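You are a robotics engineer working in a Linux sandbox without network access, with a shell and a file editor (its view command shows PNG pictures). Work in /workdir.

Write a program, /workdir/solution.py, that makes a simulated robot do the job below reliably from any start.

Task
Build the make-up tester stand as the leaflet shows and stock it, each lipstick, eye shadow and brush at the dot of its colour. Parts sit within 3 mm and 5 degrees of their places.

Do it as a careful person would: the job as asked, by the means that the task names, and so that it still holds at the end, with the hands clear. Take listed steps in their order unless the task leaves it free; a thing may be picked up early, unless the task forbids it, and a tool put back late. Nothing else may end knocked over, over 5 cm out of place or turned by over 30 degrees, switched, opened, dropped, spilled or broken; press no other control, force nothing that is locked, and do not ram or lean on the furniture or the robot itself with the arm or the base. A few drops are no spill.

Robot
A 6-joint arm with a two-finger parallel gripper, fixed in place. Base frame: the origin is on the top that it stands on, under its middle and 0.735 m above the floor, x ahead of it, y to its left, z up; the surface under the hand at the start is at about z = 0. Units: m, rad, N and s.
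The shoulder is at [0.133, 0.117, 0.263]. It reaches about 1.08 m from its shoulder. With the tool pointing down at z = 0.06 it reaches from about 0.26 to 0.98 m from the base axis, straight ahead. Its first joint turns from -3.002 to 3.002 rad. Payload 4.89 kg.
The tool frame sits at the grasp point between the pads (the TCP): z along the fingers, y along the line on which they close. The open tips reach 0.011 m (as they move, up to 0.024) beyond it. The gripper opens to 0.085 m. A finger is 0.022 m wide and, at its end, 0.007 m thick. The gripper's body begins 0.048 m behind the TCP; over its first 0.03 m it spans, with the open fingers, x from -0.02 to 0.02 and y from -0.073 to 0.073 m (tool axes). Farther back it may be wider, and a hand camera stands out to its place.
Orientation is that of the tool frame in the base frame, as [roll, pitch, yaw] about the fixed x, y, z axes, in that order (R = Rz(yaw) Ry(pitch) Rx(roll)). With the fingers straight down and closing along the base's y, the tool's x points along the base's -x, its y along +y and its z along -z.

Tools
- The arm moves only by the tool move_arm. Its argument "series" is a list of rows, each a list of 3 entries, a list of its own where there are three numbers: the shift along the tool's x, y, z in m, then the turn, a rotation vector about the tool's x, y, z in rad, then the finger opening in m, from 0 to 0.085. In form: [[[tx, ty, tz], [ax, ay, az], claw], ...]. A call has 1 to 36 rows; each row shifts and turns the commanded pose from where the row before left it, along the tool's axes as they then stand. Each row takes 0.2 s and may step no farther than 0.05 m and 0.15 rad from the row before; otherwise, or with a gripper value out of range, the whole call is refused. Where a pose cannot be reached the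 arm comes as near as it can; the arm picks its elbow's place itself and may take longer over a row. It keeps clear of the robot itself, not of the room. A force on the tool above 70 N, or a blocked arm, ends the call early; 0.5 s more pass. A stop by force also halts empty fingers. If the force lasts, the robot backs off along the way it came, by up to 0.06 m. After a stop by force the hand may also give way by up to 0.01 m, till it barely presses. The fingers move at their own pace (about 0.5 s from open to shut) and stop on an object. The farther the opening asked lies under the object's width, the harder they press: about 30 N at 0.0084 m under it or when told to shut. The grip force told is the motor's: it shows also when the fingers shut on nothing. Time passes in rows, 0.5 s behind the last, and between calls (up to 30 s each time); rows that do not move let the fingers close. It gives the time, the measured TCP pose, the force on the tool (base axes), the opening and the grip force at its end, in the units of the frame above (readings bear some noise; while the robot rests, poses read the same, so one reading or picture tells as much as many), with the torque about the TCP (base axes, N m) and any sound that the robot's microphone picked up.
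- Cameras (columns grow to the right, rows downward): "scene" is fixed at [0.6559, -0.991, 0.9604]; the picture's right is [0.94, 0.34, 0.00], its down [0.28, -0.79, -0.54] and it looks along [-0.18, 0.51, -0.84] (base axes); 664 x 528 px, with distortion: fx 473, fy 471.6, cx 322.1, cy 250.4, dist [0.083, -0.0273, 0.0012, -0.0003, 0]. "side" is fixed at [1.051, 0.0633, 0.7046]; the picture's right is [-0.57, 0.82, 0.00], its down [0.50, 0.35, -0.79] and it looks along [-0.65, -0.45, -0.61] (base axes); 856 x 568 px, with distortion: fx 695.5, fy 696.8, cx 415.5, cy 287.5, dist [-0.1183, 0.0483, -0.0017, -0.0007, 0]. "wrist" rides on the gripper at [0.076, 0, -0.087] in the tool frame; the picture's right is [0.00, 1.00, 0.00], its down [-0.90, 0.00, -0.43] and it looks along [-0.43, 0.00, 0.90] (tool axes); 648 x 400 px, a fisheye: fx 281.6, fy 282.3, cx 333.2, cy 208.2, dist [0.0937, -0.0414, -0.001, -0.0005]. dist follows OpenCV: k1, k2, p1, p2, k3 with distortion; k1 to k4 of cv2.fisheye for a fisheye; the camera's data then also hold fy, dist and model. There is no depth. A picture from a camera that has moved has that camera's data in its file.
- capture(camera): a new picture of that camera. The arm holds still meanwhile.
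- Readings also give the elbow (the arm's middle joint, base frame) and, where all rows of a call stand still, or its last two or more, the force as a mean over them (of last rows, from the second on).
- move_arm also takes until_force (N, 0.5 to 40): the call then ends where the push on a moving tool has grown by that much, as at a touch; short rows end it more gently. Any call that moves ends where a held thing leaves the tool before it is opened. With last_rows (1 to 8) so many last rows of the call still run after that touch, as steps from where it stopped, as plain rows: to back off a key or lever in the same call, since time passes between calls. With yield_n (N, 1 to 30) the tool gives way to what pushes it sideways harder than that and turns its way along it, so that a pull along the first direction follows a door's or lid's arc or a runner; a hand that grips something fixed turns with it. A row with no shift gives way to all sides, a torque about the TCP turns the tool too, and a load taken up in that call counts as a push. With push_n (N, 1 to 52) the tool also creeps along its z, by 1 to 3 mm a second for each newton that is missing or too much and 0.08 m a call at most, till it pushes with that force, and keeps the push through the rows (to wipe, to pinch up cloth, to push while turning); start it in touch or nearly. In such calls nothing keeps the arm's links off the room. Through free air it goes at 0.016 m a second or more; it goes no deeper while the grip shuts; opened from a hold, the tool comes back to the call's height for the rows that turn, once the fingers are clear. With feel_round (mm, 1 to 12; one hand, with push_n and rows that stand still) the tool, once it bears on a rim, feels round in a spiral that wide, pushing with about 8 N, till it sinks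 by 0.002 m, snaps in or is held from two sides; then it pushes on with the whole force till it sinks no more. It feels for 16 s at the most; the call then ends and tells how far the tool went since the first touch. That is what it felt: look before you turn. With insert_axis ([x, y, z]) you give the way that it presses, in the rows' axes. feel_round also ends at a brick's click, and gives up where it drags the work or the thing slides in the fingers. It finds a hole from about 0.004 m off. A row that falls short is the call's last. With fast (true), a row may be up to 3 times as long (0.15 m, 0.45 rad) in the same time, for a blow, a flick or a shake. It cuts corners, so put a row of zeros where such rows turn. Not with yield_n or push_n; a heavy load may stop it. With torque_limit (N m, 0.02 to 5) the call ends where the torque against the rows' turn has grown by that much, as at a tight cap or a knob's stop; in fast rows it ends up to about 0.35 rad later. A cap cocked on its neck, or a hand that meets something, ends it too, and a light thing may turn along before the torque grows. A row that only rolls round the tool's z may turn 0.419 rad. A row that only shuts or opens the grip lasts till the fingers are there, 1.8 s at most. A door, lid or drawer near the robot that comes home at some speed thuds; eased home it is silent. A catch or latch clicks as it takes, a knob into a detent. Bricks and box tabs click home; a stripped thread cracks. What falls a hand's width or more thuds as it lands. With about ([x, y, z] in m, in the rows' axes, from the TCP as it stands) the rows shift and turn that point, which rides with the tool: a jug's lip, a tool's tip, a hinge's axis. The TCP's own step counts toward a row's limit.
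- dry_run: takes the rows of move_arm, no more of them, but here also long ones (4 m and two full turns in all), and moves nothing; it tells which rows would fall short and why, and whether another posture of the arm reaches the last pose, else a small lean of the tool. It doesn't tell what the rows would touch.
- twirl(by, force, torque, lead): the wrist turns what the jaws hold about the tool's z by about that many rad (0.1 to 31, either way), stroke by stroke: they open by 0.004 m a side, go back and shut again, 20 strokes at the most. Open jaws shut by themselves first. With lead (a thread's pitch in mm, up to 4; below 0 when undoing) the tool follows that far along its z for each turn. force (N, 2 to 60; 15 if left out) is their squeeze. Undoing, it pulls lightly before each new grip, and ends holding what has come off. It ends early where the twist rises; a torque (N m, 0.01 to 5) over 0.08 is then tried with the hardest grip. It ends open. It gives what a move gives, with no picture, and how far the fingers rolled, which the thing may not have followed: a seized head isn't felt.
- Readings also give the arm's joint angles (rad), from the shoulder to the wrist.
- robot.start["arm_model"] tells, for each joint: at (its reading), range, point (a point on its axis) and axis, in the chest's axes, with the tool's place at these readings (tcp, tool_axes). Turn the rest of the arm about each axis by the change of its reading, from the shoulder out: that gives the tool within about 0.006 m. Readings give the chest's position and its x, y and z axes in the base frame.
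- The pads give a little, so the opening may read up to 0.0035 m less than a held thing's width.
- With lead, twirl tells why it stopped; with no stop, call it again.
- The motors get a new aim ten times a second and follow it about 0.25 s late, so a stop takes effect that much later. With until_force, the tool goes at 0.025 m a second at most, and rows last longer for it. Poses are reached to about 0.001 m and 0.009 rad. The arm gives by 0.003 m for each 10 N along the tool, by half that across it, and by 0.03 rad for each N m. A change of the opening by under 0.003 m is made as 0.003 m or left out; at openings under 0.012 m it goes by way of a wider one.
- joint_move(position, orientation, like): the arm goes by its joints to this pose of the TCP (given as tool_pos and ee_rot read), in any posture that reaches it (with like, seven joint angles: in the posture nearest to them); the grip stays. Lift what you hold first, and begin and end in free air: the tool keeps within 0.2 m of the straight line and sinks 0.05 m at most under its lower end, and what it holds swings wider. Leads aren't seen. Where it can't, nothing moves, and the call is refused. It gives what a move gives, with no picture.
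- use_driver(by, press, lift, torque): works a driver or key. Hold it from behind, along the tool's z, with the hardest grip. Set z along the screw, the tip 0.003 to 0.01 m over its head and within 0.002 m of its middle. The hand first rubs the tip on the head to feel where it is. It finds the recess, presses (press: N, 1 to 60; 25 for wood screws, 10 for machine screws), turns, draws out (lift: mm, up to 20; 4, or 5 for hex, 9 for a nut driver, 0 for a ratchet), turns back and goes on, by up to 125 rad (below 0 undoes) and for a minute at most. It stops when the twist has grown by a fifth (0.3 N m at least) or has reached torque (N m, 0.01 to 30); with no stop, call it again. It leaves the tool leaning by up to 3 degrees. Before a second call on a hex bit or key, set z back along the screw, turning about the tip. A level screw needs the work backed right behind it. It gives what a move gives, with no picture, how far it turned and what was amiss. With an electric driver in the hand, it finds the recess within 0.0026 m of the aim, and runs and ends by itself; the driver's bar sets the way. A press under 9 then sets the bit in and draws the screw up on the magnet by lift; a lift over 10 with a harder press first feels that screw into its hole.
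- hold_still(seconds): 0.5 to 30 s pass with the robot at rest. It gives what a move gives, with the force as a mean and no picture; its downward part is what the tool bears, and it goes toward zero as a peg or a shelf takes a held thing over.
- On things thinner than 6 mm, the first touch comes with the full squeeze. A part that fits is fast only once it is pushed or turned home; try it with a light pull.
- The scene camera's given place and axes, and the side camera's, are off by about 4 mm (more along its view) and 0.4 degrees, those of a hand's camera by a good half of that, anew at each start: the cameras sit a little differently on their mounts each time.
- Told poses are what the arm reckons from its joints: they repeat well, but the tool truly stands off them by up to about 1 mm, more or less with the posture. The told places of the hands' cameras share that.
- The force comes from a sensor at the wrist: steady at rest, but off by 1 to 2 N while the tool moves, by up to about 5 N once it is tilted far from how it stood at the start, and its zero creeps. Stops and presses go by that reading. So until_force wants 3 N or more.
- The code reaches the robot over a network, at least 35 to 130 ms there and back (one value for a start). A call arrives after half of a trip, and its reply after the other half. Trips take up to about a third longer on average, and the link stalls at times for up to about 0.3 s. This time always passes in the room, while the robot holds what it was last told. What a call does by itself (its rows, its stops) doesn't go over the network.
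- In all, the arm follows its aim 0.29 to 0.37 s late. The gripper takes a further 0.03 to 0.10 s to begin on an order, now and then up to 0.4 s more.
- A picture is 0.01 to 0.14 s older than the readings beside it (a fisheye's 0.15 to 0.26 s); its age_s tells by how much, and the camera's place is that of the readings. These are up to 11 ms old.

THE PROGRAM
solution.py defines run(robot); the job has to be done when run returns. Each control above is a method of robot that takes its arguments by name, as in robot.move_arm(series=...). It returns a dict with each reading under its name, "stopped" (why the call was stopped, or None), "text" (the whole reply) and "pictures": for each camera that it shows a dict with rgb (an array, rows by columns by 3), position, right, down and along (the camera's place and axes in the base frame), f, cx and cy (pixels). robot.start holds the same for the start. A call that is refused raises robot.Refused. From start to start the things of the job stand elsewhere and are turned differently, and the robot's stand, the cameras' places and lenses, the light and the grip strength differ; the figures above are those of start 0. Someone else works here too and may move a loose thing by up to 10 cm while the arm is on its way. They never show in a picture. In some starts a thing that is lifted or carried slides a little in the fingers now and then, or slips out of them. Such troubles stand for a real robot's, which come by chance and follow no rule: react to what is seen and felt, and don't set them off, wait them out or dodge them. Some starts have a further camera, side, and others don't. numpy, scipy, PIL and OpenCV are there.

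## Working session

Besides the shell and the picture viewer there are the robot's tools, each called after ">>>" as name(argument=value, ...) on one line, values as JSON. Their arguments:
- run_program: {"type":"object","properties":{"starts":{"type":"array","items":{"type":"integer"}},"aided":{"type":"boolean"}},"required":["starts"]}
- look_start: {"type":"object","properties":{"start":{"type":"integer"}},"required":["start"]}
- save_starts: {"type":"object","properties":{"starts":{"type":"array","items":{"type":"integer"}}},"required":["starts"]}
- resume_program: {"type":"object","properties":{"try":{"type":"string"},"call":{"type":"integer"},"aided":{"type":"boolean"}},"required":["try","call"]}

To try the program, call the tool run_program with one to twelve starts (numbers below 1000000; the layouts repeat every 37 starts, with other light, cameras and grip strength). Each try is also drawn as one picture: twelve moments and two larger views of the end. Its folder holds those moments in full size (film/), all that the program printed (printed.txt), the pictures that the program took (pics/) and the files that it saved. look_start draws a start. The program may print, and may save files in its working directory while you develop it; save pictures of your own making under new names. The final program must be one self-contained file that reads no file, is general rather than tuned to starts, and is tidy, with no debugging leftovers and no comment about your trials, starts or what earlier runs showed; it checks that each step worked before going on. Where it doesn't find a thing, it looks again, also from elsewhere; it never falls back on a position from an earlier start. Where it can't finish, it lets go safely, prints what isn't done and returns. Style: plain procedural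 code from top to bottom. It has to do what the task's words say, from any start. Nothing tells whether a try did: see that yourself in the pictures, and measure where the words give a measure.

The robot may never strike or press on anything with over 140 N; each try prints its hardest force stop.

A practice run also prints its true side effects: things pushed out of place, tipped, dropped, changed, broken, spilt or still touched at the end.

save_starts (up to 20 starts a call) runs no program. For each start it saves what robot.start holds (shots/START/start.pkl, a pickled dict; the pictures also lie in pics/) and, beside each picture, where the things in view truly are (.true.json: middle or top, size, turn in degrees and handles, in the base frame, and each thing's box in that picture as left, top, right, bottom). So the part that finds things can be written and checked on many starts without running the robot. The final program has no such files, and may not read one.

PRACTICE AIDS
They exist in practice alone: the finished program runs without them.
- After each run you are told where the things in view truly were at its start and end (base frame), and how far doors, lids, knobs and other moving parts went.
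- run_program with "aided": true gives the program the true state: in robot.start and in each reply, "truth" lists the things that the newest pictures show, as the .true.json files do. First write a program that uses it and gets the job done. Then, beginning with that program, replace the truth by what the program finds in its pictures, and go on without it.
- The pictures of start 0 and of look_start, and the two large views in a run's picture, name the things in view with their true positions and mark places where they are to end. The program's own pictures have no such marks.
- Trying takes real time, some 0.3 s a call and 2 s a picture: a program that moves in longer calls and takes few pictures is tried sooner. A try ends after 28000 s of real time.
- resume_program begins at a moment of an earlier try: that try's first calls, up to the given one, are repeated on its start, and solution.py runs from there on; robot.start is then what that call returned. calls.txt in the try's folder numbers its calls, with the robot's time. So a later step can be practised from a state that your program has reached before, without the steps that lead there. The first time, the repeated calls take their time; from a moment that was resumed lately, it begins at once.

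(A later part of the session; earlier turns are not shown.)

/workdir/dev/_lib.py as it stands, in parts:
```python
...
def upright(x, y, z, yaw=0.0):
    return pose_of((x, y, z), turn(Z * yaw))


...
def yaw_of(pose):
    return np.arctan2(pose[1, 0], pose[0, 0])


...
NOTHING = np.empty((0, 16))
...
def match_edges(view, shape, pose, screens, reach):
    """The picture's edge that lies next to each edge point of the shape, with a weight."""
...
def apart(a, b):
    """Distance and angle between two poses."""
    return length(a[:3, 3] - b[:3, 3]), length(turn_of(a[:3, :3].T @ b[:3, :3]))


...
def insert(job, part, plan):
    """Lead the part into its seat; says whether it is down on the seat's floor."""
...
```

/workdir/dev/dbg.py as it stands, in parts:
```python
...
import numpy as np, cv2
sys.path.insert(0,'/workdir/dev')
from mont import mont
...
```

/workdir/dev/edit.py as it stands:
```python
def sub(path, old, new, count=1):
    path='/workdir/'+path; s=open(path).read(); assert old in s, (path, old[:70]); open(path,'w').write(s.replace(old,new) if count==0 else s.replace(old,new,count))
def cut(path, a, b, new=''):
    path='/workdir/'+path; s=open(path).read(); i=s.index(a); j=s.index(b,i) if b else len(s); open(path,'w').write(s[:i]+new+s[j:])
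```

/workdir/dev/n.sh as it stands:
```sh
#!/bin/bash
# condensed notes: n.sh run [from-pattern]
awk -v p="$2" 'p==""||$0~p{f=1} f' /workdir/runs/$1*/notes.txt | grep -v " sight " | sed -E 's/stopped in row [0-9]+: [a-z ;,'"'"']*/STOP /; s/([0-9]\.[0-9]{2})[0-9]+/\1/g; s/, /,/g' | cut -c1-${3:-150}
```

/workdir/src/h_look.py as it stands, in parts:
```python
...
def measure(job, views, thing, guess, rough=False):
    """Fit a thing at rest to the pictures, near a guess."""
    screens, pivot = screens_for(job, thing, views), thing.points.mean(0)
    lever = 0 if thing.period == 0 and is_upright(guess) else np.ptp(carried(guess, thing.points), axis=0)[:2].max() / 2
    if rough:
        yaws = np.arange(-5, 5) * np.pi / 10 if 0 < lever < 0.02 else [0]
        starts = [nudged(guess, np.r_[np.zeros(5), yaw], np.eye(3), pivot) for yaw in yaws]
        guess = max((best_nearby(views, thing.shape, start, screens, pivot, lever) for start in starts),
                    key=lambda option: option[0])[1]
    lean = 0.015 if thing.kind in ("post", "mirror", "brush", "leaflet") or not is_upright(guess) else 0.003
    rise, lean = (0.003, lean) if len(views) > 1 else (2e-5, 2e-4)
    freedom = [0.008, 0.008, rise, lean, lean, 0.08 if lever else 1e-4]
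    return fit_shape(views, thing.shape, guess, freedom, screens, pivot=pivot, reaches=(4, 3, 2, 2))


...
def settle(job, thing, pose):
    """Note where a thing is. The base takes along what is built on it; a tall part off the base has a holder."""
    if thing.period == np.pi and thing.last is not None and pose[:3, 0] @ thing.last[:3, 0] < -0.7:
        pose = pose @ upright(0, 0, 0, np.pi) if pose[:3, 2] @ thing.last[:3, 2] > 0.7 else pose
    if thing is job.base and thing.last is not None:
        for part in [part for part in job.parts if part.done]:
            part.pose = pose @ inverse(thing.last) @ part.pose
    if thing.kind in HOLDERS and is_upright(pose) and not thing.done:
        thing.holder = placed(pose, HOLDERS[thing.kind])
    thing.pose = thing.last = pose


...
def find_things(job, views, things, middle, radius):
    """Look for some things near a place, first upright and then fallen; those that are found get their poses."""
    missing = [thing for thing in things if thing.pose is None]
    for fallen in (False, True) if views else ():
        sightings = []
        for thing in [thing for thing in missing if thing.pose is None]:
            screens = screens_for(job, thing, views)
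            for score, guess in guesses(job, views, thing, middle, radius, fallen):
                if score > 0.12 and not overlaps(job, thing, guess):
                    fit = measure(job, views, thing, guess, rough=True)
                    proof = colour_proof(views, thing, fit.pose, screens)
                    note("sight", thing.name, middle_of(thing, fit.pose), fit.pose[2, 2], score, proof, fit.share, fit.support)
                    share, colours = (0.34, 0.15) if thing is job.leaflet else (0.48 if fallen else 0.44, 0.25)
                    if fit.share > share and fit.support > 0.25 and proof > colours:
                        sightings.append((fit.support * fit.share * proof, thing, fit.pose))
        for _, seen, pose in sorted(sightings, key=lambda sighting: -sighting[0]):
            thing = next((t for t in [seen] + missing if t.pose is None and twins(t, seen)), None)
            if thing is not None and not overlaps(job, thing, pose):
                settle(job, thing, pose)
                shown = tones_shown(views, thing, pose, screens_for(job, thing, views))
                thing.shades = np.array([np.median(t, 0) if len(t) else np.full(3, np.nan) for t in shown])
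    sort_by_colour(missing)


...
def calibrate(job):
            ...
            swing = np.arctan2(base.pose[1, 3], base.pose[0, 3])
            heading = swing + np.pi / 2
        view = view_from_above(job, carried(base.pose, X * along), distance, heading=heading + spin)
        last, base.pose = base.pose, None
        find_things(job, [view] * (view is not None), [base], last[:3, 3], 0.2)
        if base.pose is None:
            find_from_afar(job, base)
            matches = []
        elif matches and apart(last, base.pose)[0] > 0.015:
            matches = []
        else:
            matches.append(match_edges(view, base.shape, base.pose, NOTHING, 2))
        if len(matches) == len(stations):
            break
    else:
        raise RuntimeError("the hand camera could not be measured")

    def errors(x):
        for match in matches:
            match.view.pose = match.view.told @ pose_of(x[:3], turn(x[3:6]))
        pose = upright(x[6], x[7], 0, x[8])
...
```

>>> run_program(starts=[1,2,4,8,14,16,3,6,9,17,5,15], aided=true)

```text
start 1: the program crashed; ended at 47 s after 66 calls; force stops 0; side effects: none; picture: runs/012_start1/film.png
truly, at the start (base frame, m): tester stand base middle [0.435, -0.449, 0.012], turned -91.0 degrees; lipstick riser middle [0.446, -0.755, 0.018], turned 93.0 degrees; beige lipstick middle [0.321, -0.168, 0.04], turned 43.0 degrees; pink lipstick middle [0.183, -0.136, 0.009], turned -88.0 degrees; orange lipstick middle [0.34, -0.07, 0.04], turned 90.0 degrees; red lipstick middle [0.264, -0.246, 0.04], turned -17.0 degrees; purple lipstick middle [0.307, -0.255, 0.04], turned 19.0 degrees; brown lipstick middle [0.266, -0.112, 0.04], turned 127.0 degrees; blue eye shadow middle [0.485, -0.102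, 0.013], turned 50.0 degrees; teal eye shadow middle [0.397, -0.262, 0.013], turned 54.0 degrees; green eye shadow middle [0.405, -0.06, 0.013], turned 90.0 degrees; yellow eye shadow middle [0.463, -0.18, 0.013], turned 90.0 degrees; grey eye shadow middle [0.373, -0.132, 0.013], turned 74.0 degrees; bronzer brush middle [0.32, -0.707, 0.071], turned 93.0 degrees; blush brush middle [0.317, -0.657, 0.067], turned 93.0 degrees; eye brush middle [0.323, -0.757, 0.062], turned 93.0 degrees
truly, at the end (base frame, m): tester stand base middle [0.435, -0.449, 0.012], turned -91.0 degrees; lipstick riser middle [0.446, -0.755, 0.018], turned 93.0 degrees; beige lipstick middle [0.321, -0.168, 0.04], turned 43.0 degrees; pink lipstick middle [0.183, -0.136, 0.009], turned -88.0 degrees; orange lipstick middle [0.34, -0.07, 0.04], turned 90.0 degrees; red lipstick middle [0.264, -0.246, 0.04], turned -17.0 degrees; purple lipstick middle [0.307, -0.255, 0.04], turned 19.0 degrees; brown lipstick middle [0.266, -0.112, 0.04], turned 127.0 degrees; blue eye shadow middle [0.485, -0.102, 0.013], turned 50.0 degrees; teal eye shadow middle [0.397, -0.262, 0.013], turned 54.0 degrees; green eye shadow middle [0.405, -0.06, 0.013], turned 90.0 degrees; yellow eye shadow middle [0.463, -0.18, 0.013], turned 90.0 degrees; grey eye shadow middle [0.373, -0.132, 0.013], turned 74.0 degrees; bronzer brush middle [0.32, -0.707, 0.071], turned 93.0 degrees; blush brush middle [0.317, -0.657, 0.067], turned 93.0 degrees; eye brush middle [0.323, -0.757, 0.062], turned 93.0 degrees
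Traceback (most recent call last):
  File "solution.py", line 1751, in run
    calibrate(job)
    ~~~~~~~~~^^^^^
  File "solution.py", line 1221, in calibrate
    raise RuntimeError("the hand camera could not be measured")
RuntimeError: the hand camera could not be measured

start 2: the program crashed; ended at 46 s after 54 calls; force stops 0; side effects: none; picture: runs/012_start2/film.png
truly, at the start (base frame, m): tester stand base middle [0.374, -0.481, 0.012], turned 5.0 degrees; lipstick riser middle [0.471, -0.814, 0.018], turned 82.0 degrees; beige lipstick middle [0.34, -0.19, 0.04], turned 90.0 degrees; pink lipstick middle [0.269, -0.218, 0.04], turned -174.0 degrees; orange lipstick middle [0.345, -0.149, 0.04], turned -142.0 degrees; red lipstick middle [0.228, -0.298, 0.036], turned -135.0 degrees; purple lipstick middle [0.301, -0.295, 0.04], turned -20.0 degrees; brown lipstick middle [0.275, -0.156, 0.04], turned 18.0 degrees; blue eye shadow middle [0.486, -0.136, 0.013], turned 145.0 degrees; teal eye shadow middle [0.386, -0.289, 0.013], turned -75.0 degrees; green eye shadow middle [0.405, -0.11, 0.013], turned 90.0 degrees; yellow eye shadow middle [0.459, -0.271, 0.013], turned 96.0 degrees; grey eye shadow middle [0.428, -0.176, 0.013], turned -94.0 degrees; bronzer brush middle [0.356, -0.744, 0.071], turned 82.0 degrees; blush brush middle [0.363, -0.694, 0.067], turned 82.0 degrees; eye brush middle [0.35, -0.793, 0.062], turned 82.0 degrees
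truly, at the end (base frame, m): tester stand base middle [0.374, -0.481, 0.012], turned 5.0 degrees; lipstick riser middle [0.471, -0.814, 0.018], turned 82.0 degrees; beige lipstick middle [0.34, -0.19, 0.04], turned 90.0 degrees; pink lipstick middle [0.269, -0.218, 0.04], turned -174.0 degrees; orange lipstick middle [0.345, -0.149, 0.04], turned -142.0 degrees; red lipstick middle [0.228, -0.298, 0.036], turned -135.0 degrees; purple lipstick middle [0.301, -0.295, 0.04], turned -20.0 degrees; brown lipstick middle [0.275, -0.156, 0.04], turned 18.0 degrees; blue eye shadow middle [0.486, -0.136, 0.013], turned 145.0 degrees; teal eye shadow middle [0.386, -0.289, 0.013], turned -75.0 degrees; green eye shadow middle [0.405, -0.11, 0.013], turned 90.0 degrees; yellow eye shadow middle [0.459, -0.271, 0.013], turned 96.0 degrees; grey eye shadow middle [0.428, -0.176, 0.013], turned -94.0 degrees; bronzer brush middle [0.356, -0.744, 0.071], turned 82.0 degrees; blush brush middle [0.363, -0.694, 0.067], turned 82.0 degrees; eye brush middle [0.35, -0.793, 0.062], turned 82.0 degrees
Traceback (most recent call last):
  File "solution.py", line 1751, in run
    calibrate(job)
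    ~~~~~~~~~^^^^^
  File "solution.py", line 1221, in calibrate
    raise RuntimeError("the hand camera could not be measured")
RuntimeError: the hand camera could not be measured

start 4: the program crashed; ended at 50 s after 48 calls; force stops 0; side effects: none; picture: runs/012_start4/film.png
truly, at the start (base frame, m): tester stand base middle [0.394, -0.506, 0.012], turned -11.0 degrees; lipstick riser middle [0.47, -0.829, 0.018], turned -88.0 degrees; beige lipstick middle [0.286, -0.175, 0.04], turned -95.0 degrees; pink lipstick middle [0.229, -0.22, 0.036], turned 50.0 degrees; orange lipstick middle [0.34, -0.12, 0.04], turned 90.0 degrees; red lipstick middle [0.226, -0.291, 0.036], turned -73.0 degrees; purple lipstick middle [0.359, -0.243, 0.04], turned -77.0 degrees; brown lipstick middle [0.227, -0.099, 0.036], turned 95.0 degrees; blue eye shadow middle [0.463, -0.15, 0.013], turned 90.0 degrees; teal eye shadow middle [0.404, -0.291, 0.013], turned -13.0 degrees; green eye shadow middle [0.405, -0.068, 0.013], turned -69.0 degrees; yellow eye shadow middle [0.463, -0.23, 0.013], turned 90.0 degrees; grey eye shadow middle [0.405, -0.19, 0.013], turned 90.0 degrees; bronzer brush middle [0.348, -0.756, 0.071], turned 95.0 degrees; blush brush middle [0.343, -0.706, 0.067], turned 95.0 degrees; eye brush middle [0.353, -0.805, 0.062], turned 95.0 degrees
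truly, at the end (base frame, m): tester stand base middle [0.394, -0.506, 0.012], turned -11.0 degrees; lipstick riser middle [0.47, -0.829, 0.018], turned -88.0 degrees; beige lipstick middle [0.286, -0.175, 0.04], turned -95.0 degrees; pink lipstick middle [0.229, -0.22, 0.036], turned 50.0 degrees; orange lipstick middle [0.34, -0.12, 0.04], turned 90.0 degrees; red lipstick middle [0.226, -0.291, 0.036], turned -73.0 degrees; purple lipstick middle [0.359, -0.243, 0.04], turned -77.0 degrees; brown lipstick middle [0.227, -0.099, 0.036], turned 95.0 degrees; blue eye shadow middle [0.463, -0.15, 0.013], turned 90.0 degrees; teal eye shadow middle [0.404, -0.291, 0.013], turned -13.0 degrees; green eye shadow middle [0.405, -0.068, 0.013], turned -69.0 degrees; yellow eye shadow middle [0.463, -0.23, 0.013], turned 90.0 degrees; grey eye shadow middle [0.405, -0.19, 0.013], turned 90.0 degrees; bronzer brush middle [0.348, -0.756, 0.071], turned 95.0 degrees; blush brush middle [0.343, -0.706, 0.067], turned 95.0 degrees; eye brush middle [0.353, -0.805, 0.062], turned 95.0 degrees
Traceback (most recent call last):
  File "solution.py", line 1751, in run
    calibrate(job)
    ~~~~~~~~~^^^^^
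  File "solution.py", line 1221, in calibrate
    raise RuntimeError("the hand camera could not be measured")
RuntimeError: the hand camera could not be measured

start 8: the program ran to its end; ended at 832 s after 409 calls; force stops 0; side effects: none; picture: runs/012_start8/film.png
truly, at the start (base frame, m): tester stand base middle [0.282, -0.5, 0.012], turned 80.0 degrees; lipstick riser middle [0.43, -0.818, 0.018], turned 102.0 degrees; beige lipstick middle [0.267, -0.244, 0.04], turned 161.0 degrees; pink lipstick middle [0.235, -0.19, 0.04], turned 90.0 degrees; orange lipstick middle [0.306, -0.135, 0.04], turned 146.0 degrees; red lipstick middle [0.224, -0.321, 0.04], turned 55.0 degrees; purple lipstick middle [0.291, -0.282, 0.04], turned 21.0 degrees; brown lipstick middle [0.23, -0.073, 0.04], turned 63.0 degrees; blue eye shadow middle [0.438, -0.169, 0.013], turned -45.0 degrees; teal eye shadow middle [0.344, -0.293, 0.013], turned -85.0 degrees; green eye shadow middle [0.353, -0.093, 0.013], turned 81.0 degrees; yellow eye shadow middle [0.413, -0.23, 0.013], turned 90.0 degrees; grey eye shadow middle [0.355, -0.19, 0.013], turned 90.0 degrees; bronzer brush middle [0.298, -0.791, 0.071], turned 102.0 degrees; blush brush middle [0.287, -0.742, 0.067], turned 102.0 degrees; eye brush middle [0.309, -0.84, 0.062], turned 102.0 degrees
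truly, at the end (base frame, m): tester stand base middle [0.282, -0.5, 0.012], turned 80.0 degrees; lipstick riser middle [0.27, -0.521, 0.031], turned 80.0 degrees; beige lipstick middle [0.256, -0.603, 0.066], turned 167.0 degrees; pink lipstick middle [0.261, -0.57, 0.066], turned -175.0 degrees; orange lipstick middle [0.267, -0.538, 0.066], turned -134.0 degrees; red lipstick middle [0.272, -0.505, 0.066], turned -180.0 degrees; purple lipstick middle [0.279, -0.473, 0.066], turned -79.0 degrees; brown lipstick middle [0.284, -0.44, 0.066], turned 159.0 degrees; blue eye shadow middle [0.32, -0.611, 0.026], turned -132.0 degrees; teal eye shadow middle [0.328, -0.561, 0.026], turned -50.0 degrees; green eye shadow middle [0.337, -0.511, 0.026], turned 131.0 degrees; yellow eye shadow middle [0.346, -0.459, 0.026], turned 125.0 degrees; grey eye shadow middle [0.355, -0.41, 0.026], turned 140.0 degrees; bronzer brush middle [0.24, -0.381, 0.072], turned 137.0 degrees; blush brush middle [0.275, -0.387, 0.068], turned 152.0 degrees; eye brush middle [0.311, -0.394, 0.063], turned 167.0 degrees

start 14: the program crashed; ended at 52 s after 48 calls; force stops 0; side effects: none; picture: runs/012_start14/film.png
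truly, at the start (base frame, m): tester stand base middle [0.377, -0.45, 0.012], turned -33.0 degrees; lipstick riser middle [0.471, -0.78, 0.018], turned -96.0 degrees; beige lipstick middle [0.34, -0.14, 0.04], turned 90.0 degrees; pink lipstick middle [0.283, -0.122, 0.04], turned 16.0 degrees; orange lipstick middle [0.34, -0.07, 0.04], turned 90.0 degrees; red lipstick middle [0.254, -0.237, 0.04], turned 143.0 degrees; purple lipstick middle [0.319, -0.21, 0.04], turned -57.0 degrees; brown lipstick middle [0.262, -0.082, 0.04], turned -48.0 degrees; blue eye shadow middle [0.463, -0.1, 0.013], turned 90.0 degrees; teal eye shadow middle [0.385, -0.258, 0.013], turned 91.0 degrees; green eye shadow middle [0.405, -0.06, 0.013], turned 90.0 degrees; yellow eye shadow middle [0.454, -0.237, 0.013], turned -5.0 degrees; grey eye shadow middle [0.388, -0.178, 0.013], turned -58.0 degrees; bronzer brush middle [0.345, -0.754, 0.071], turned 85.0 degrees; blush brush middle [0.35, -0.704, 0.067], turned 85.0 degrees; eye brush middle [0.341, -0.803, 0.062], turned 85.0 degrees
truly, at the end (base frame, m): tester stand base middle [0.377, -0.45, 0.012], turned -33.0 degrees; lipstick riser middle [0.471, -0.78, 0.018], turned -96.0 degrees; beige lipstick middle [0.34, -0.14, 0.04], turned 90.0 degrees; pink lipstick middle [0.283, -0.122, 0.04], turned 16.0 degrees; orange lipstick middle [0.34, -0.07, 0.04], turned 90.0 degrees; red lipstick middle [0.254, -0.237, 0.04], turned 143.0 degrees; purple lipstick middle [0.319, -0.21, 0.04], turned -57.0 degrees; brown lipstick middle [0.262, -0.082, 0.04], turned -48.0 degrees; blue eye shadow middle [0.463, -0.1, 0.013], turned 90.0 degrees; teal eye shadow middle [0.385, -0.258, 0.013], turned 91.0 degrees; green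 eye shadow middle [0.405, -0.06, 0.013], turned 90.0 degrees; yellow eye shadow middle [0.454, -0.237, 0.013], turned -5.0 degrees; grey eye shadow middle [0.388, -0.178, 0.013], turned -58.0 degrees; bronzer brush middle [0.345, -0.754, 0.071], turned 85.0 degrees; blush brush middle [0.35, -0.704, 0.067], turned 85.0 degrees; eye brush middle [0.341, -0.803, 0.062], turned 85.0 degrees
Traceback (most recent call last):
  File "solution.py", line 1751, in run
    calibrate(job)
    ~~~~~~~~~^^^^^
  File "solution.py", line 1221, in calibrate
    raise RuntimeError("the hand camera could not be measured")
RuntimeError: the hand camera could not be measured

start 16: the program crashed; ended at 83 s after 42 calls; force stops 0; side effects: none; picture: runs/012_start16/film.png
truly, at the start (base frame, m): tester stand base middle [0.379, -0.463, 0.012], turned 173.0 degrees; lipstick riser middle [0.468, -0.746, 0.018], turned 101.0 degrees; beige lipstick middle [0.311, -0.169, 0.04], turned -88.0 degrees; pink lipstick middle [0.267, -0.224, 0.04], turned -45.0 degrees; orange lipstick middle [0.34, -0.12, 0.04], turned 90.0 degrees; red lipstick middle [0.253, -0.306, 0.04], turned -70.0 degrees; purple lipstick middle [0.352, -0.252, 0.04], turned 126.0 degrees; brown lipstick middle [0.227, -0.162, 0.036], turned 57.0 degrees; blue eye shadow middle [0.433, -0.133, 0.013], turned -139.0 degrees; teal eye shadow middle [0.405, -0.27, 0.013], turned 90.0 degrees; green eye shadow middle [0.396, -0.067, 0.013], turned 157.0 degrees; yellow eye shadow middle [0.463, -0.23, 0.013], turned 90.0 degrees; grey eye shadow middle [0.405, -0.19, 0.013], turned 90.0 degrees; bronzer brush middle [0.336, -0.716, 0.071], turned 101.0 degrees; blush brush middle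 [0.326, -0.667, 0.067], turned 101.0 degrees; eye brush middle [0.346, -0.765, 0.062], turned 101.0 degrees
truly, at the end (base frame, m): tester stand base middle [0.379, -0.463, 0.012], turned 173.0 degrees; lipstick riser middle [0.468, -0.746, 0.018], turned 101.0 degrees; beige lipstick middle [0.311, -0.169, 0.04], turned -88.0 degrees; pink lipstick middle [0.267, -0.224, 0.04], turned -45.0 degrees; orange lipstick middle [0.34, -0.12, 0.04], turned 90.0 degrees; red lipstick middle [0.253, -0.306, 0.04], turned -70.0 degrees; purple lipstick middle [0.352, -0.252, 0.04], turned 126.0 degrees; brown lipstick middle [0.227, -0.162, 0.036], turned 57.0 degrees; blue eye shadow middle [0.433, -0.133, 0.013], turned -139.0 degrees; teal eye shadow middle [0.405, -0.27, 0.013], turned 90.0 degrees; green eye shadow middle [0.396, -0.067, 0.013], turned 157.0 degrees; yellow eye shadow middle [0.463, -0.23, 0.013], turned 90.0 degrees; grey eye shadow middle [0.405, -0.19, 0.013], turned 90.0 degrees; bronzer brush middle [0.336, -0.716, 0.071], turned 101.0 degrees; blush brush middle [0.326, -0.667, 0.067], turned 101.0 degrees; eye brush middle [0.346, -0.765, 0.062], turned 101.0 degrees
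Traceback (most recent call last):
  File "solution.py", line 1751, in run
    calibrate(job)
    ~~~~~~~~~^^^^^
  File "solution.py", line 1221, in calibrate
    raise RuntimeError("the hand camera could not be measured")
RuntimeError: the hand camera could not be measured

start 3: the program ran to its end; ended at 1033 s after 498 calls; force stops 0; side effects: none; picture: runs/012_start3/film.png
truly, at the start (base frame, m): tester stand base middle [0.561, 0.073, 0.012], turned 43.0 degrees; lipstick riser middle [0.402, -0.283, 0.018], turned -122.0 degrees; beige lipstick middle [0.778, 0.297, 0.04], turned 45.0 degrees; pink lipstick middle [0.689, 0.312, 0.04], turned -36.0 degrees; orange lipstick middle [0.777, 0.351, 0.04], turned 64.0 degrees; red lipstick middle [0.643, 0.284, 0.04], turned -86.0 degrees; purple lipstick middle [0.689, 0.252, 0.04], turned -63.0 degrees; brown lipstick middle [0.774, 0.412, 0.04], turned 84.0 degrees; blue eye shadow middle [0.906, 0.251, 0.013], turned 15.0 degrees; teal eye shadow middle [0.767, 0.194, 0.013], turned 45.0 degrees; green eye shadow middle [0.898, 0.344, 0.013], turned -95.0 degrees; yellow eye shadow middle [0.837, 0.182, 0.013], turned 45.0 degrees; grey eye shadow middle [0.824, 0.251, 0.013], turned 45.0 degrees; bronzer brush middle [0.352, -0.134, 0.071], turned 50.0 degrees; blush brush middle [0.384, -0.096, 0.067], turned 50.0 degrees; eye brush middle [0.32, -0.173, 0.062], turned 50.0 degrees
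truly, at the end (base frame, m): tester stand base middle [0.561, 0.073, 0.012], turned 43.0 degrees; lipstick riser middle [0.539, 0.064, 0.031], turned -137.0 degrees; beige lipstick middle [0.479, 0.007, 0.066], turned 28.0 degrees; pink lipstick middle [0.503, 0.03, 0.066], turned -38.0 degrees; orange lipstick middle [0.527, 0.053, 0.066], turned 62.0 degrees; red lipstick middle [0.552, 0.075, 0.066], turned -44.0 degrees; purple lipstick middle [0.575, 0.097, 0.066], turned -20.0 degrees; brown lipstick middle [0.6, 0.119, 0.066], turned 127.0 degrees; blue eye shadow middle [0.524, -0.037, 0.026], turned 102.0 degrees; teal eye shadow middle [0.561, -0.002, 0.026], turned 12.0 degrees; green eye shadow middle [0.599, 0.032, 0.026], turned 8.0 degrees; yellow eye shadow middle [0.636, 0.067, 0.026], turned 175.0 degrees; grey eye shadow middle [0.674, 0.101, 0.026], turned 88.0 degrees; bronzer brush middle [0.597, 0.195, 0.072], turned 137.0 degrees; blush brush middle [0.624, 0.167, 0.068], turned 137.0 degrees; eye brush middle [0.649, 0.141, 0.063], turned -118.0 degrees

start 6: the program crashed; ended at 90 s after 78 calls; force stops 0; side effects: none; picture: runs/012_start6/film.png
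truly, at the start (base frame, m): tester stand base middle [0.527, -0.022, 0.012], turned -68.0 degrees; lipstick riser middle [0.351, -0.287, 0.018], turned 42.0 degrees; beige lipstick middle [0.711, 0.231, 0.04], turned 42.0 degrees; pink lipstick middle [0.674, 0.272, 0.04], turned 42.0 degrees; orange lipstick middle [0.76, 0.265, 0.04], turned 152.0 degrees; red lipstick middle [0.602, 0.208, 0.04], turned -82.0 degrees; purple lipstick middle [0.694, 0.191, 0.04], turned 99.0 degrees; brown lipstick middle [0.726, 0.35, 0.04], turned -171.0 degrees; blue eye shadow middle [0.823, 0.167, 0.013], turned 42.0 degrees; teal eye shadow middle [0.66, 0.122, 0.013], turned 118.0 degrees; green eye shadow middle [0.842, 0.237, 0.013], turned -179.0 degrees; yellow eye shadow middle [0.754, 0.078, 0.013], turned -169.0 degrees; grey eye shadow middle [0.747, 0.16, 0.013], turned -15.0 degrees; bronzer brush middle [0.309, -0.159, 0.071], turned 42.0 degrees; blush brush middle [0.346, -0.125, 0.067], turned 42.0 degrees; eye brush middle [0.272, -0.192, 0.062], turned 42.0 degrees
truly, at the end (base frame, m): tester stand base middle [0.527, -0.022, 0.012], turned -68.0 degrees; lipstick riser middle [0.351, -0.287, 0.018], turned 42.0 degrees; beige lipstick middle [0.711, 0.231, 0.04], turned 42.0 degrees; pink lipstick middle [0.674, 0.272, 0.04], turned 42.0 degrees; orange lipstick middle [0.76, 0.265, 0.04], turned 152.0 degrees; red lipstick middle [0.602, 0.208, 0.04], turned -82.0 degrees; purple lipstick middle [0.694, 0.191, 0.04], turned 99.0 degrees; brown lipstick middle [0.726, 0.35, 0.04], turned -171.0 degrees; blue eye shadow middle [0.823, 0.167, 0.013], turned 42.0 degrees; teal eye shadow middle [0.66, 0.122, 0.013], turned 118.0 degrees; green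 eye shadow middle [0.842, 0.237, 0.013], turned -179.0 degrees; yellow eye shadow middle [0.754, 0.078, 0.013], turned -169.0 degrees; grey eye shadow middle [0.747, 0.16, 0.013], turned -15.0 degrees; bronzer brush middle [0.309, -0.159, 0.071], turned 42.0 degrees; blush brush middle [0.346, -0.125, 0.067], turned 42.0 degrees; eye brush middle [0.272, -0.192, 0.062], turned 42.0 degrees
Traceback (most recent call last):
  File "solution.py", line 1751, in run
    calibrate(job)
    ~~~~~~~~~^^^^^
  File "solution.py", line 1221, in calibrate
    raise RuntimeError("the hand camera could not be measured")
RuntimeError: the hand camera could not be measured

start 9: the program crashed; ended at 169 s after 78 calls; force stops 0; side effects: none; picture: runs/012_start9/film.png
truly, at the start (base frame, m): tester stand base middle [0.546, -0.039, 0.012], turned 108.0 degrees; lipstick riser middle [0.34, -0.325, 0.018], turned 43.0 degrees; beige lipstick middle [0.675, 0.221, 0.04], turned -120.0 degrees; pink lipstick middle [0.668, 0.265, 0.04], turned 45.0 degrees; orange lipstick middle [0.735, 0.255, 0.04], turned -49.0 degrees; red lipstick middle [0.629, 0.244, 0.04], turned 104.0 degrees; purple lipstick middle [0.631, 0.162, 0.04], turned 171.0 degrees; brown lipstick middle [0.64, 0.321, 0.036], turned 93.0 degrees; blue eye shadow middle [0.822, 0.168, 0.013], turned 45.0 degrees; teal eye shadow middle [0.695, 0.077, 0.013], turned 95.0 degrees; green eye shadow middle [0.819, 0.247, 0.013], turned 93.0 degrees; yellow eye shadow middle [0.766, 0.111, 0.013], turned 45.0 degrees; grey eye shadow middle [0.727, 0.171, 0.013], turned 153.0 degrees; bronzer brush middle [0.296, -0.198, 0.071], turned 43.0 degrees; blush brush middle [0.332, -0.163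, 0.067], turned 43.0 degrees; eye brush middle [0.259, -0.232, 0.062], turned 43.0 degrees
truly, at the end (base frame, m): tester stand base middle [0.546, -0.039, 0.012], turned 108.0 degrees; lipstick riser middle [0.34, -0.325, 0.018], turned 43.0 degrees; beige lipstick middle [0.675, 0.221, 0.04], turned -120.0 degrees; pink lipstick middle [0.668, 0.265, 0.04], turned 45.0 degrees; orange lipstick middle [0.735, 0.255, 0.04], turned -49.0 degrees; red lipstick middle [0.629, 0.244, 0.04], turned 104.0 degrees; purple lipstick middle [0.631, 0.162, 0.04], turned 171.0 degrees; brown lipstick middle [0.64, 0.321, 0.036], turned 93.0 degrees; blue eye shadow middle [0.822, 0.168, 0.013], turned 45.0 degrees; teal eye shadow middle [0.695, 0.077, 0.013], turned 95.0 degrees; green eye shadow middle [0.819, 0.247, 0.013], turned 93.0 degrees; yellow eye shadow middle [0.766, 0.111, 0.013], turned 45.0 degrees; grey eye shadow middle [0.727, 0.171, 0.013], turned 153.0 degrees; bronzer brush middle [0.296, -0.198, 0.071], turned 43.0 degrees; blush brush middle [0.332, -0.163, 0.067], turned 43.0 degrees; eye brush middle [0.259, -0.232, 0.062], turned 43.0 degrees
Traceback (most recent call last):
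  File "solution.py", line 1751, in run
    calibrate(job)
    ~~~~~~~~~^^^^^
  File "solution.py", line 1221, in calibrate
    raise RuntimeError("the hand camera could not be measured")
RuntimeError: the hand camera could not be measured

start 17: the program ran to its end; ended at 1033 s after 506 calls; force stops 0; side effects: none; picture: runs/012_start17/film.png
truly, at the start (base frame, m): tester stand base middle [0.538, -0.043, 0.012], turned 37.0 degrees; lipstick riser middle [0.376, -0.286, 0.018], turned 43.0 degrees; beige lipstick middle [0.689, 0.197, 0.04], turned 110.0 degrees; pink lipstick middle [0.648, 0.285, 0.04], turned 133.0 degrees; orange lipstick middle [0.757, 0.276, 0.04], turned 45.0 degrees; red lipstick middle [0.619, 0.216, 0.04], turned 45.0 degrees; purple lipstick middle [0.664, 0.152, 0.04], turned 75.0 degrees; brown lipstick middle [0.767, 0.326, 0.04], turned 68.0 degrees; blue eye shadow middle [0.822, 0.168, 0.013], turned 45.0 degrees; teal eye shadow middle [0.697, 0.124, 0.013], turned 45.0 degrees; green eye shadow middle [0.81, 0.237, 0.013], turned 45.0 degrees; yellow eye shadow middle [0.75, 0.094, 0.013], turned 64.0 degrees; grey eye shadow middle [0.753, 0.18, 0.013], turned 45.0 degrees; bronzer brush middle [0.314, -0.193, 0.071], turned 41.0 degrees; blush brush middle [0.352, -0.16, 0.067], turned 41.0 degrees; eye brush middle [0.276, -0.225, 0.062], turned 41.0 degrees
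truly, at the end (base frame, m): tester stand base middle [0.538, -0.043, 0.012], turned 37.0 degrees; lipstick riser middle [0.515, -0.05, 0.031], turned 37.0 degrees; beige lipstick middle [0.449, -0.099, 0.066], turned 133.0 degrees; pink lipstick middle [0.476, -0.08, 0.066], turned 125.0 degrees; orange lipstick middle [0.502, -0.06, 0.066], turned 52.0 degrees; red lipstick middle [0.528, -0.04, 0.066], turned 82.0 degrees; purple lipstick middle [0.555, -0.021, 0.066], turned 172.0 degrees; brown lipstick middle [0.581, 0.0, 0.066], turned 106.0 degrees; blue eye shadow middle [0.49, -0.149, 0.026], turned 127.0 degrees; teal eye shadow middle [0.531, -0.119, 0.026], turned -8.0 degrees; green eye shadow middle [0.572, -0.088, 0.026], turned -8.0 degrees; yellow eye shadow middle [0.612, -0.057, 0.026], turned 56.0 degrees; grey eye shadow middle [0.653, -0.026, 0.026], turned 82.0 degrees; bronzer brush middle [0.317, -0.197, 0.071], turned 42.0 degrees; blush brush middle [0.355, -0.163, 0.067], turned 42.0 degrees; eye brush middle [0.631, 0.015, 0.063], turned -115.0 degrees

start 5: the program crashed; ended at 66 s after 47 calls; force stops 0; side effects: none; picture: runs/012_start5/film.png
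truly, at the start (base frame, m): tester stand base middle [0.49, -0.393, 0.012], turned 97.0 degrees; lipstick riser middle [0.139, -0.451, 0.018], turned -5.0 degrees; beige lipstick middle [0.779, -0.32, 0.04], turned 146.0 degrees; pink lipstick middle [0.707, -0.268, 0.04], turned 26.0 degrees; orange lipstick middle [0.83, -0.34, 0.04], turned 0.0 degrees; red lipstick middle [0.705, -0.226, 0.036], turned -156.0 degrees; purple lipstick middle [0.681, -0.307, 0.04], turned -95.0 degrees; brown lipstick middle [0.815, -0.268, 0.04], turned 3.0 degrees; blue eye shadow middle [0.82, -0.476, 0.013], turned -35.0 degrees; teal eye shadow middle [0.68, -0.405, 0.013], turned 0.0 degrees; green eye shadow middle [0.866, -0.397, 0.013], turned 148.0 degrees; yellow eye shadow middle [0.72, -0.463, 0.013], turned 0.0 degrees; grey eye shadow middle [0.76, -0.405, 0.013], turned 0.0 degrees; bronzer brush middle [0.206, -0.334, 0.071], turned -5.0 degrees; blush brush middle [0.255, -0.339, 0.067], turned -5.0 degrees; eye brush middle [0.156, -0.329, 0.062], turned -5.0 degrees
truly, at the end (base frame, m): tester stand base middle [0.49, -0.393, 0.012], turned 97.0 degrees; lipstick riser middle [0.139, -0.451, 0.018], turned -5.0 degrees; beige lipstick middle [0.779, -0.32, 0.04], turned 146.0 degrees; pink lipstick middle [0.707, -0.268, 0.04], turned 26.0 degrees; orange lipstick middle [0.83, -0.34, 0.04], turned 0.0 degrees; red lipstick middle [0.705, -0.226, 0.036], turned -156.0 degrees; purple lipstick middle [0.681, -0.307, 0.04], turned -95.0 degrees; brown lipstick middle [0.815, -0.268, 0.04], turned 3.0 degrees; blue eye shadow middle [0.82, -0.476, 0.013], turned -35.0 degrees; teal eye shadow middle [0.68, -0.405, 0.013], turned 0.0 degrees; green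 eye shadow middle [0.866, -0.397, 0.013], turned 148.0 degrees; yellow eye shadow middle [0.72, -0.463, 0.013], turned 0.0 degrees; grey eye shadow middle [0.76, -0.405, 0.013], turned 0.0 degrees; bronzer brush middle [0.206, -0.334, 0.071], turned -5.0 degrees; blush brush middle [0.255, -0.339, 0.067], turned -5.0 degrees; eye brush middle [0.156, -0.329, 0.062], turned -5.0 degrees
Traceback (most recent call last):
  File "solution.py", line 1751, in run
    calibrate(job)
    ~~~~~~~~~^^^^^
  File "solution.py", line 1221, in calibrate
    raise RuntimeError("the hand camera could not be measured")
RuntimeError: the hand camera could not be measured

start 15: the program crashed; ended at 85 s after 63 calls; force stops 0; side effects: none; picture: runs/012_start15/film.png
truly, at the start (base frame, m): tester stand base middle [0.441, -0.396, 0.012], turned 81.0 degrees; lipstick riser middle [0.169, -0.422, 0.018], turned 0.0 degrees; beige lipstick middle [0.775, -0.357, 0.04], turned 165.0 degrees; pink lipstick middle [0.699, -0.225, 0.036], turned 139.0 degrees; orange lipstick middle [0.798, -0.31, 0.04], turned -72.0 degrees; red lipstick middle [0.66, -0.261, 0.04], turned 51.0 degrees; purple lipstick middle [0.671, -0.339, 0.04], turned -145.0 degrees; brown lipstick middle [0.884, -0.227, 0.036], turned 39.0 degrees; blue eye shadow middle [0.8, -0.463, 0.013], turned 0.0 degrees; teal eye shadow middle [0.639, -0.394, 0.013], turned 25.0 degrees; green eye shadow middle [0.856, -0.426, 0.013], turned 143.0 degrees; yellow eye shadow middle [0.738, -0.462, 0.013], turned 12.0 degrees; grey eye shadow middle [0.76, -0.405, 0.013], turned 0.0 degrees; bronzer brush middle [0.225, -0.318, 0.071], turned -1.0 degrees; blush brush middle [0.275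, -0.319, 0.067], turned -1.0 degrees; eye brush middle [0.175, -0.318, 0.062], turned -1.0 degrees
truly, at the end (base frame, m): tester stand base middle [0.441, -0.396, 0.012], turned 81.0 degrees; lipstick riser middle [0.169, -0.422, 0.018], turned 0.0 degrees; beige lipstick middle [0.775, -0.357, 0.04], turned 165.0 degrees; pink lipstick middle [0.699, -0.225, 0.036], turned 139.0 degrees; orange lipstick middle [0.798, -0.31, 0.04], turned -72.0 degrees; red lipstick middle [0.66, -0.261, 0.04], turned 51.0 degrees; purple lipstick middle [0.671, -0.339, 0.04], turned -145.0 degrees; brown lipstick middle [0.884, -0.227, 0.036], turned 39.0 degrees; blue eye shadow middle [0.8, -0.463, 0.013], turned 0.0 degrees; teal eye shadow middle [0.639, -0.394, 0.013], turned 25.0 degrees; green eye shadow middle [0.856, -0.426, 0.013], turned 143.0 degrees; yellow eye shadow middle [0.738, -0.462, 0.013], turned 12.0 degrees; grey eye shadow middle [0.76, -0.405, 0.013], turned 0.0 degrees; bronzer brush middle [0.225, -0.318, 0.071], turned -1.0 degrees; blush brush middle [0.275, -0.319, 0.067], turned -1.0 degrees; eye brush middle [0.175, -0.318, 0.062], turned -1.0 degrees
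Traceback (most recent call last):
  File "solution.py", line 1751, in run
    calibrate(job)
    ~~~~~~~~~^^^^^
  File "solution.py", line 1221, in calibrate
    raise RuntimeError("the hand camera could not be measured")
RuntimeError: the hand camera could not be measured
```

```bash
cd /workdir; grep -h "sight base" runs/012_start2/notes.txt | sed -E 's/([0-9]\.[0-9]{3})[0-9]+/\1/g' | awk '$NF>0.15' | head -14; echo;  grep -h "sight base" runs/012_start9/notes.txt | sed -E 's/([0-9]\.[0-9]{3})[0-9]+/\1/g' | awk '$NF>0.15' | head -10; grep -h mount runs/0*/notes.txt | cut -c1-120 | tail -8
```

```text
   0.0 sight base [0.38, -0.495, 0.013] 1.0 0.499 0.250 0.947 0.947
   0.0 sight base [0.401, -0.557, 0.013] 1.0 0.170 0.335 0.245 0.245
   0.0 sight base [0.438, -0.363, 0.013] 1.0 0.158 0.342 0.232 0.232
   0.0 sight base [0.328, -0.548, 0.013] 1.0 0.155 0.340 0.263 0.263
   7.5 sight base [0.374, -0.481, 0.013] 1.0 0.538 0.230 0.669 0.432
   7.5 sight base [0.38, -0.495, 0.013] 1.0 0.521 0.338 0.953 0.953
   7.5 sight base [0.401, -0.557, 0.013] 1.0 0.179 0.337 0.235 0.235
   7.5 sight base [0.409, -0.545, 0.013] 1.0 0.171 0.278 0.237 0.237
   7.5 sight base [0.327, -0.547, 0.013] 1.0 0.166 0.340 0.249 0.249
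  10.8 sight base [0.374, -0.481, 0.013] 1.0 0.505 0.208 0.666 0.437
  10.8 sight base [0.38, -0.495, 0.013] 1.0 0.52 0.330 0.955 0.955
  10.8 sight base [0.401, -0.557, 0.013] 1.0 0.178 0.337 0.243 0.243
  10.8 sight base [0.407, -0.546, 0.013] 1.0 0.17 0.283 0.243 0.243
  10.8 sight base [0.327, -0.547, 0.013] 1.0 0.166 0.340 0.259 0.259

   0.0 sight base [0.539, -0.039, 0.013] 1.0 0.471 0.526 0.844 0.844
   0.0 sight base [0.609, 0.054, 0.013] 1.0 0.181 0.268 0.245 0.245
   0.0 sight base [0.537, -0.012, 0.013] 1.0 0.163 0.339 0.159 0.159
   0.0 sight base [0.690, 0.013, 0.013] 1.0 0.161 0.123 0.170 0.170
  60.5 sight base [0.543, -0.040, 0.013] 1.0 0.368 0.497 0.554 0.460
  64.1 sight base [0.544, -0.040, 0.013] 1.0 0.431 0.630 0.469 0.359
  64.1 sight base [0.522, 0.023, 0.013] 1.0 0.210 0.334 0.253 0.156
  77.5 sight base [0.547, -0.039, 0.013] 1.0 0.360 0.522 0.315 0.239
  77.5 sight base [0.539, -0.039, 0.013] 1.0 0.521 0.613 0.874 0.874
  77.5 sight base [0.696, 0.170, 0.013] 1.0 0.182 0.181 0.246 0.246
  26.6 mount [0.2212, 1.2497, -4.4629] [-0.1936, 0.1423, 0.0697] 0.2487 0.5934
  27.9 mount [-1.0463, 0.0307, 3.0087] [-0.1431, 0.0568, 0.0441] 0.2132 0.6122
  23.8 mount [0.8648, 0.2759, 0.6663] [0.0379, -0.3248, -0.0689] 0.2584 0.6875
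  35.3 mount [0.302, 1.7925, -4.17] [-0.0624, 0.1233, 0.1421] 0.228 0.5519
  24.2 mount [0.6152, 0.6689, 0.8331] [0.1543, -0.2325, -0.1723] 0.2595 0.6888
  82.9 mount [1.359, -0.5932, 1.4251] [0.0082, 0.2079, -0.1382] 0.2337 0.6465
  56.4 mount [3.2214, -0.3867, 0.7802] [-0.4387, 0.1201, -0.3726] 0.1294 0.3622
  32.6 mount [1.6954, 2.5531, 0.4618] [-0.3779, -0.0851, 0.6182] 0.1345 0.3326
```

```bash
cd /workdir; cat > /tmp/e.py <<'E'
import sys; sys.path.insert(0,'/workdir/dev')
from edit import *
sub('src/h_look.py','''(0.34, 0.15) if thing is job.leaflet else''','''(0.34, 0.12) if thing.seat is None else''')
sub('src/h_look.py','''    rise, lean = (0.003, lean) if len(views) > 1 else (2e-5, 2e-4)
''','''    rise, lean = (0.005, 0.012) if thing.seat is None else (0.003, lean) if len(views) > 1 else (2e-5, 2e-4)
''')
sub('src/h_look.py','''    if thing is job.base and thing.last is not None:
        for part in [part for part in job.parts if part.done]:
''','''    if thing is job.base:
        pose = upright(*pose[:2, 3], 0, yaw_of(pose))
        for part in [part for part in job.parts if part.done]:
''')
sub('src/h_look.py','''            matches.append(match_edges(view, base.shape, base.pose, NOTHING, 2))
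''','''            seen = measure(job, [view], base, base.pose, rough=True).pose
            matches.append(match_edges(view, base.shape, seen, NOTHING, 2))
''')
sub('src/h_look.py','''apart(last, base.pose)[0] > 0.015''','''apart(last, base.pose)[0] > 0.02''')
E
python3 /tmp/e.py; grep -h TRUE runs/012_start{8,3,17}/notes.txt | cut -c1-120 | head -70; dev/n.sh 012_start17 "===== eye" 130 | head -70
```

```text
 108.0 TRUE-hold [-0.3196, -0.3434, 0.4441] {'tilt': 0}
 145.2 TRUE-hold [0.0021, 0.564, -0.3506] {'tilt': 0}
 182.1 TRUE-hold [0.6022, 0.4256, 0.1298] {'tilt': 0}
 220.1 TRUE-hold [-0.2663, -0.248, -0.105] {'tilt': 0}
 258.7 TRUE-hold [0.777, -0.1172, 0.5119] {'tilt': 1}
 295.6 TRUE-hold [0.4356, 0.6085, -1.0063] {'tilt': 0}
 334.2 TRUE-hold [-0.1742, 0.1487, -0.3062] {'tilt': 0}
 339.6 TRUE-hold [0.1546, -0.5313, -7.0749] {'tilt': 2}
 377.4 TRUE-hold [-0.0348, -0.8824, 0.3794] {'tilt': 0}
 412.3 TRUE-hold [0.2862, -0.3843, 0.5765] {'tilt': 0}
 449.5 TRUE-hold [-0.1305, -0.4836, -0.6397] {'tilt': 0}
 484.0 TRUE-hold [-0.2186, -0.4775, 0.7692] {'tilt': 0}
 517.8 TRUE-hold [0.3962, 0.1006, 0.272] {'tilt': 0}
 738.8 TRUE-hold [0.117, 0.495, 0.2713] {'tilt': 0}
 776.5 TRUE-hold [-1.0096, 0.0207, -0.3884] {'tilt': 1}
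 819.5 TRUE-hold [-0.6847, -0.325, 0.6099] {'tilt': 1}
 174.5 TRUE-hold [0.8866, -0.2298, 0.1202] {'tilt': 0}
 211.3 TRUE-hold [1.1378, 0.2566, -0.0853] {'tilt': 0}
 247.5 TRUE-hold [0.4129, -0.0409, -0.0188] {'tilt': 0}
 286.0 TRUE-hold [0.9126, -0.0102, -0.2038] {'tilt': 0}
 321.3 TRUE-hold [1.0767, 0.5669, 0.418] {'tilt': 0}
 356.6 TRUE-hold [0.7568, -0.1848, 0.9199] {'tilt': 0}
 393.8 TRUE-hold [0.751, 0.5733, -0.4069] {'tilt': 0}
 432.4 TRUE-hold [1.1436, -0.2211, 0.2164] {'tilt': 0}
 466.6 TRUE-hold [0.2824, 0.5194, 0.3979] {'tilt': 0}
 503.7 TRUE-hold [-0.3217, 0.2452, -2.2359] {'tilt': 1}
 581.5 TRUE-hold [-0.9122, -0.0724, 0.6979] {'tilt': 0}
 618.8 TRUE-hold [0.7116, -0.3407, 0.6557] {'tilt': 0}
 881.4 TRUE-hold [0.0235, -0.0059, 0.6335] {'tilt': 1}
 918.8 TRUE-hold [0.7408, 0.0963, 0.0033] {'tilt': 1}
 965.3 TRUE-hold [-2.1924, -0.1425, -1.294] {'tilt': 0}
 153.6 TRUE-hold [-0.2467, -0.9082, 0.3638] {'tilt': 0}
 189.3 TRUE-hold [-0.8403, -0.4237, 1.5479] {'tilt': 0}
 225.8 TRUE-hold [-0.0956, -0.6557, 0.8669] {'tilt': 0}
 264.2 TRUE-hold [0.5374, -0.3516, 0.2312] {'tilt': 0}
 299.4 TRUE-hold [0.5788, -0.3007, 0.841] {'tilt': 0}
 338.0 TRUE-hold [0.3478, -0.5192, 1.0086] {'tilt': 1}
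 377.6 TRUE-hold [-0.3213, -0.5215, 1.4742] {'tilt': 0}
 415.9 TRUE-hold [0.0121, 0.1092, 0.1518] {'tilt': 0}
 449.1 TRUE-hold [0.1201, -0.4766, 0.0948] {'tilt': 0}
 489.9 TRUE-hold [0.3633, -0.6237, 0.6511] {'tilt': 0}
 523.3 TRUE-hold [0.2227, -0.5716, -0.1617] {'tilt': 0}
 557.5 TRUE-hold [0.5063, -0.2216, 0.3639] {'tilt': 0}
 776.5 TRUE-hold [-0.5068, 0.0983, 0.2696] {'tilt': 1}
 745.3 ===== eye brush
 750.1 confirm eye brush [3.31,-3.45,0.00] 0.64 0.89 0.71
 753.5 confirm eye brush [0.11,-0.25,0.00] 0.52 0.88 0.70
 753.5 confirm eye brush [-0.21,0.01,0.43] 0.56 0.89 0.72
 753.5 plan eye brush 0.36 0.0 [0.0,0.0,70.49] 0.02 at [279.68,-228.97,3.97] [-0.00,-0.00]
 762.7 grip None [0.40,0.37,0.37] 0.01 20.5 [-0.1,-0.1,0.2]
 764.9 lifted 0.01 -0.9
 776.5 TRUE-hold [-0.50,0.09,0.26] {'tilt': 1}
 776.5 hold [0.12,0.41,0.00] [-0.07,-0.00,-0.00] 0.37 0.15
 776.5 hold [0.06,0.42,0.14] [-0.07,-0.07,-0.00] 0.37 0.15
 776.5 host base [-0.06,-0.68,0.00] [0.0,-0.0,0.08] 0.99 0.38
 779.4 over [-0.19,0.44,23.16]
 781.4 touch 4 True [0.32,-0.06,-0.23] [0.7,-0.1,1.4] [-0.02,-0.04,0.02]
 788.6 host base [-0.14,0.01,-0.01] [-0.0,0.0,-0.06] 0.98 0.33
 788.6 sits? eye brush [-0.54,-0.09,-0.13] 0.19 0.09 0.43 0.36
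 796.5 host base [0.00,-0.16,0.00] [-0.00,0.00,0.02] 0.93 0.42
 796.5 sits? eye brush [-0.47,0.26,-1.85] 0.11 0.09 0.33 0.27
 804.2 host base [0.03,0.25,-0.00] [-0.0,0.0,0.15] 0.86 0.42
 804.2 sits? eye brush [0.3,-0.47,-1.00] 0.12 0.09 0.30 0.25
 804.2 confirm eye brush [0.75,-0.76,-1.10] 0.09 0.31 0.26
 804.2 visit [0.63,0.01,0.0]
 814.1 visit [0.53,0.20,-0.00]
 825.9 visit [0.32,-0.16,-0.00]
 842.4 confirm blush brush [2.75,-3.34,0.82] 0.60 0.86 0.72
 842.4 confirm bronzer brush [2.83,-3.96,0.52] 0.57 0.84 0.68
 842.4 visit [0.53,-0.29,-0.00]
 855.4 visit [0.75,-0.16,-0.00]
 866.7 visit [0.75,0.08,-0.00]
 877.5 visit [0.32,0.08,-0.00]
 894.2 visit [0.99,0.10,-0.00]
 908.1 visit [0.81,0.34,-0.00]
 919.8 visit [0.53,0.43,-0.00]
 932.5 visit [0.25,0.34,-0.00]
 953.6 visit [0.08,0.10,-0.00]
 953.6 visit [0.08,-0.19,-0.00]
 980.1 visit [0.25,-0.43,-0.00]
 992.0 FAILED eye brush
1000.1 SHORT (np.float64(0.00),np.float64(0.00)) [0.39,0.45,0.0,1.08,1.25,1.45,0.37] t: 1000.1 tool_pos: [0.56,0.38,0.40] ee_rot: 
1016.1 leaflet gap 0.00 [-0.1,1.2,-1.4]
1020.0 carried None [0.1,1.3,-5.2] 0.00
```

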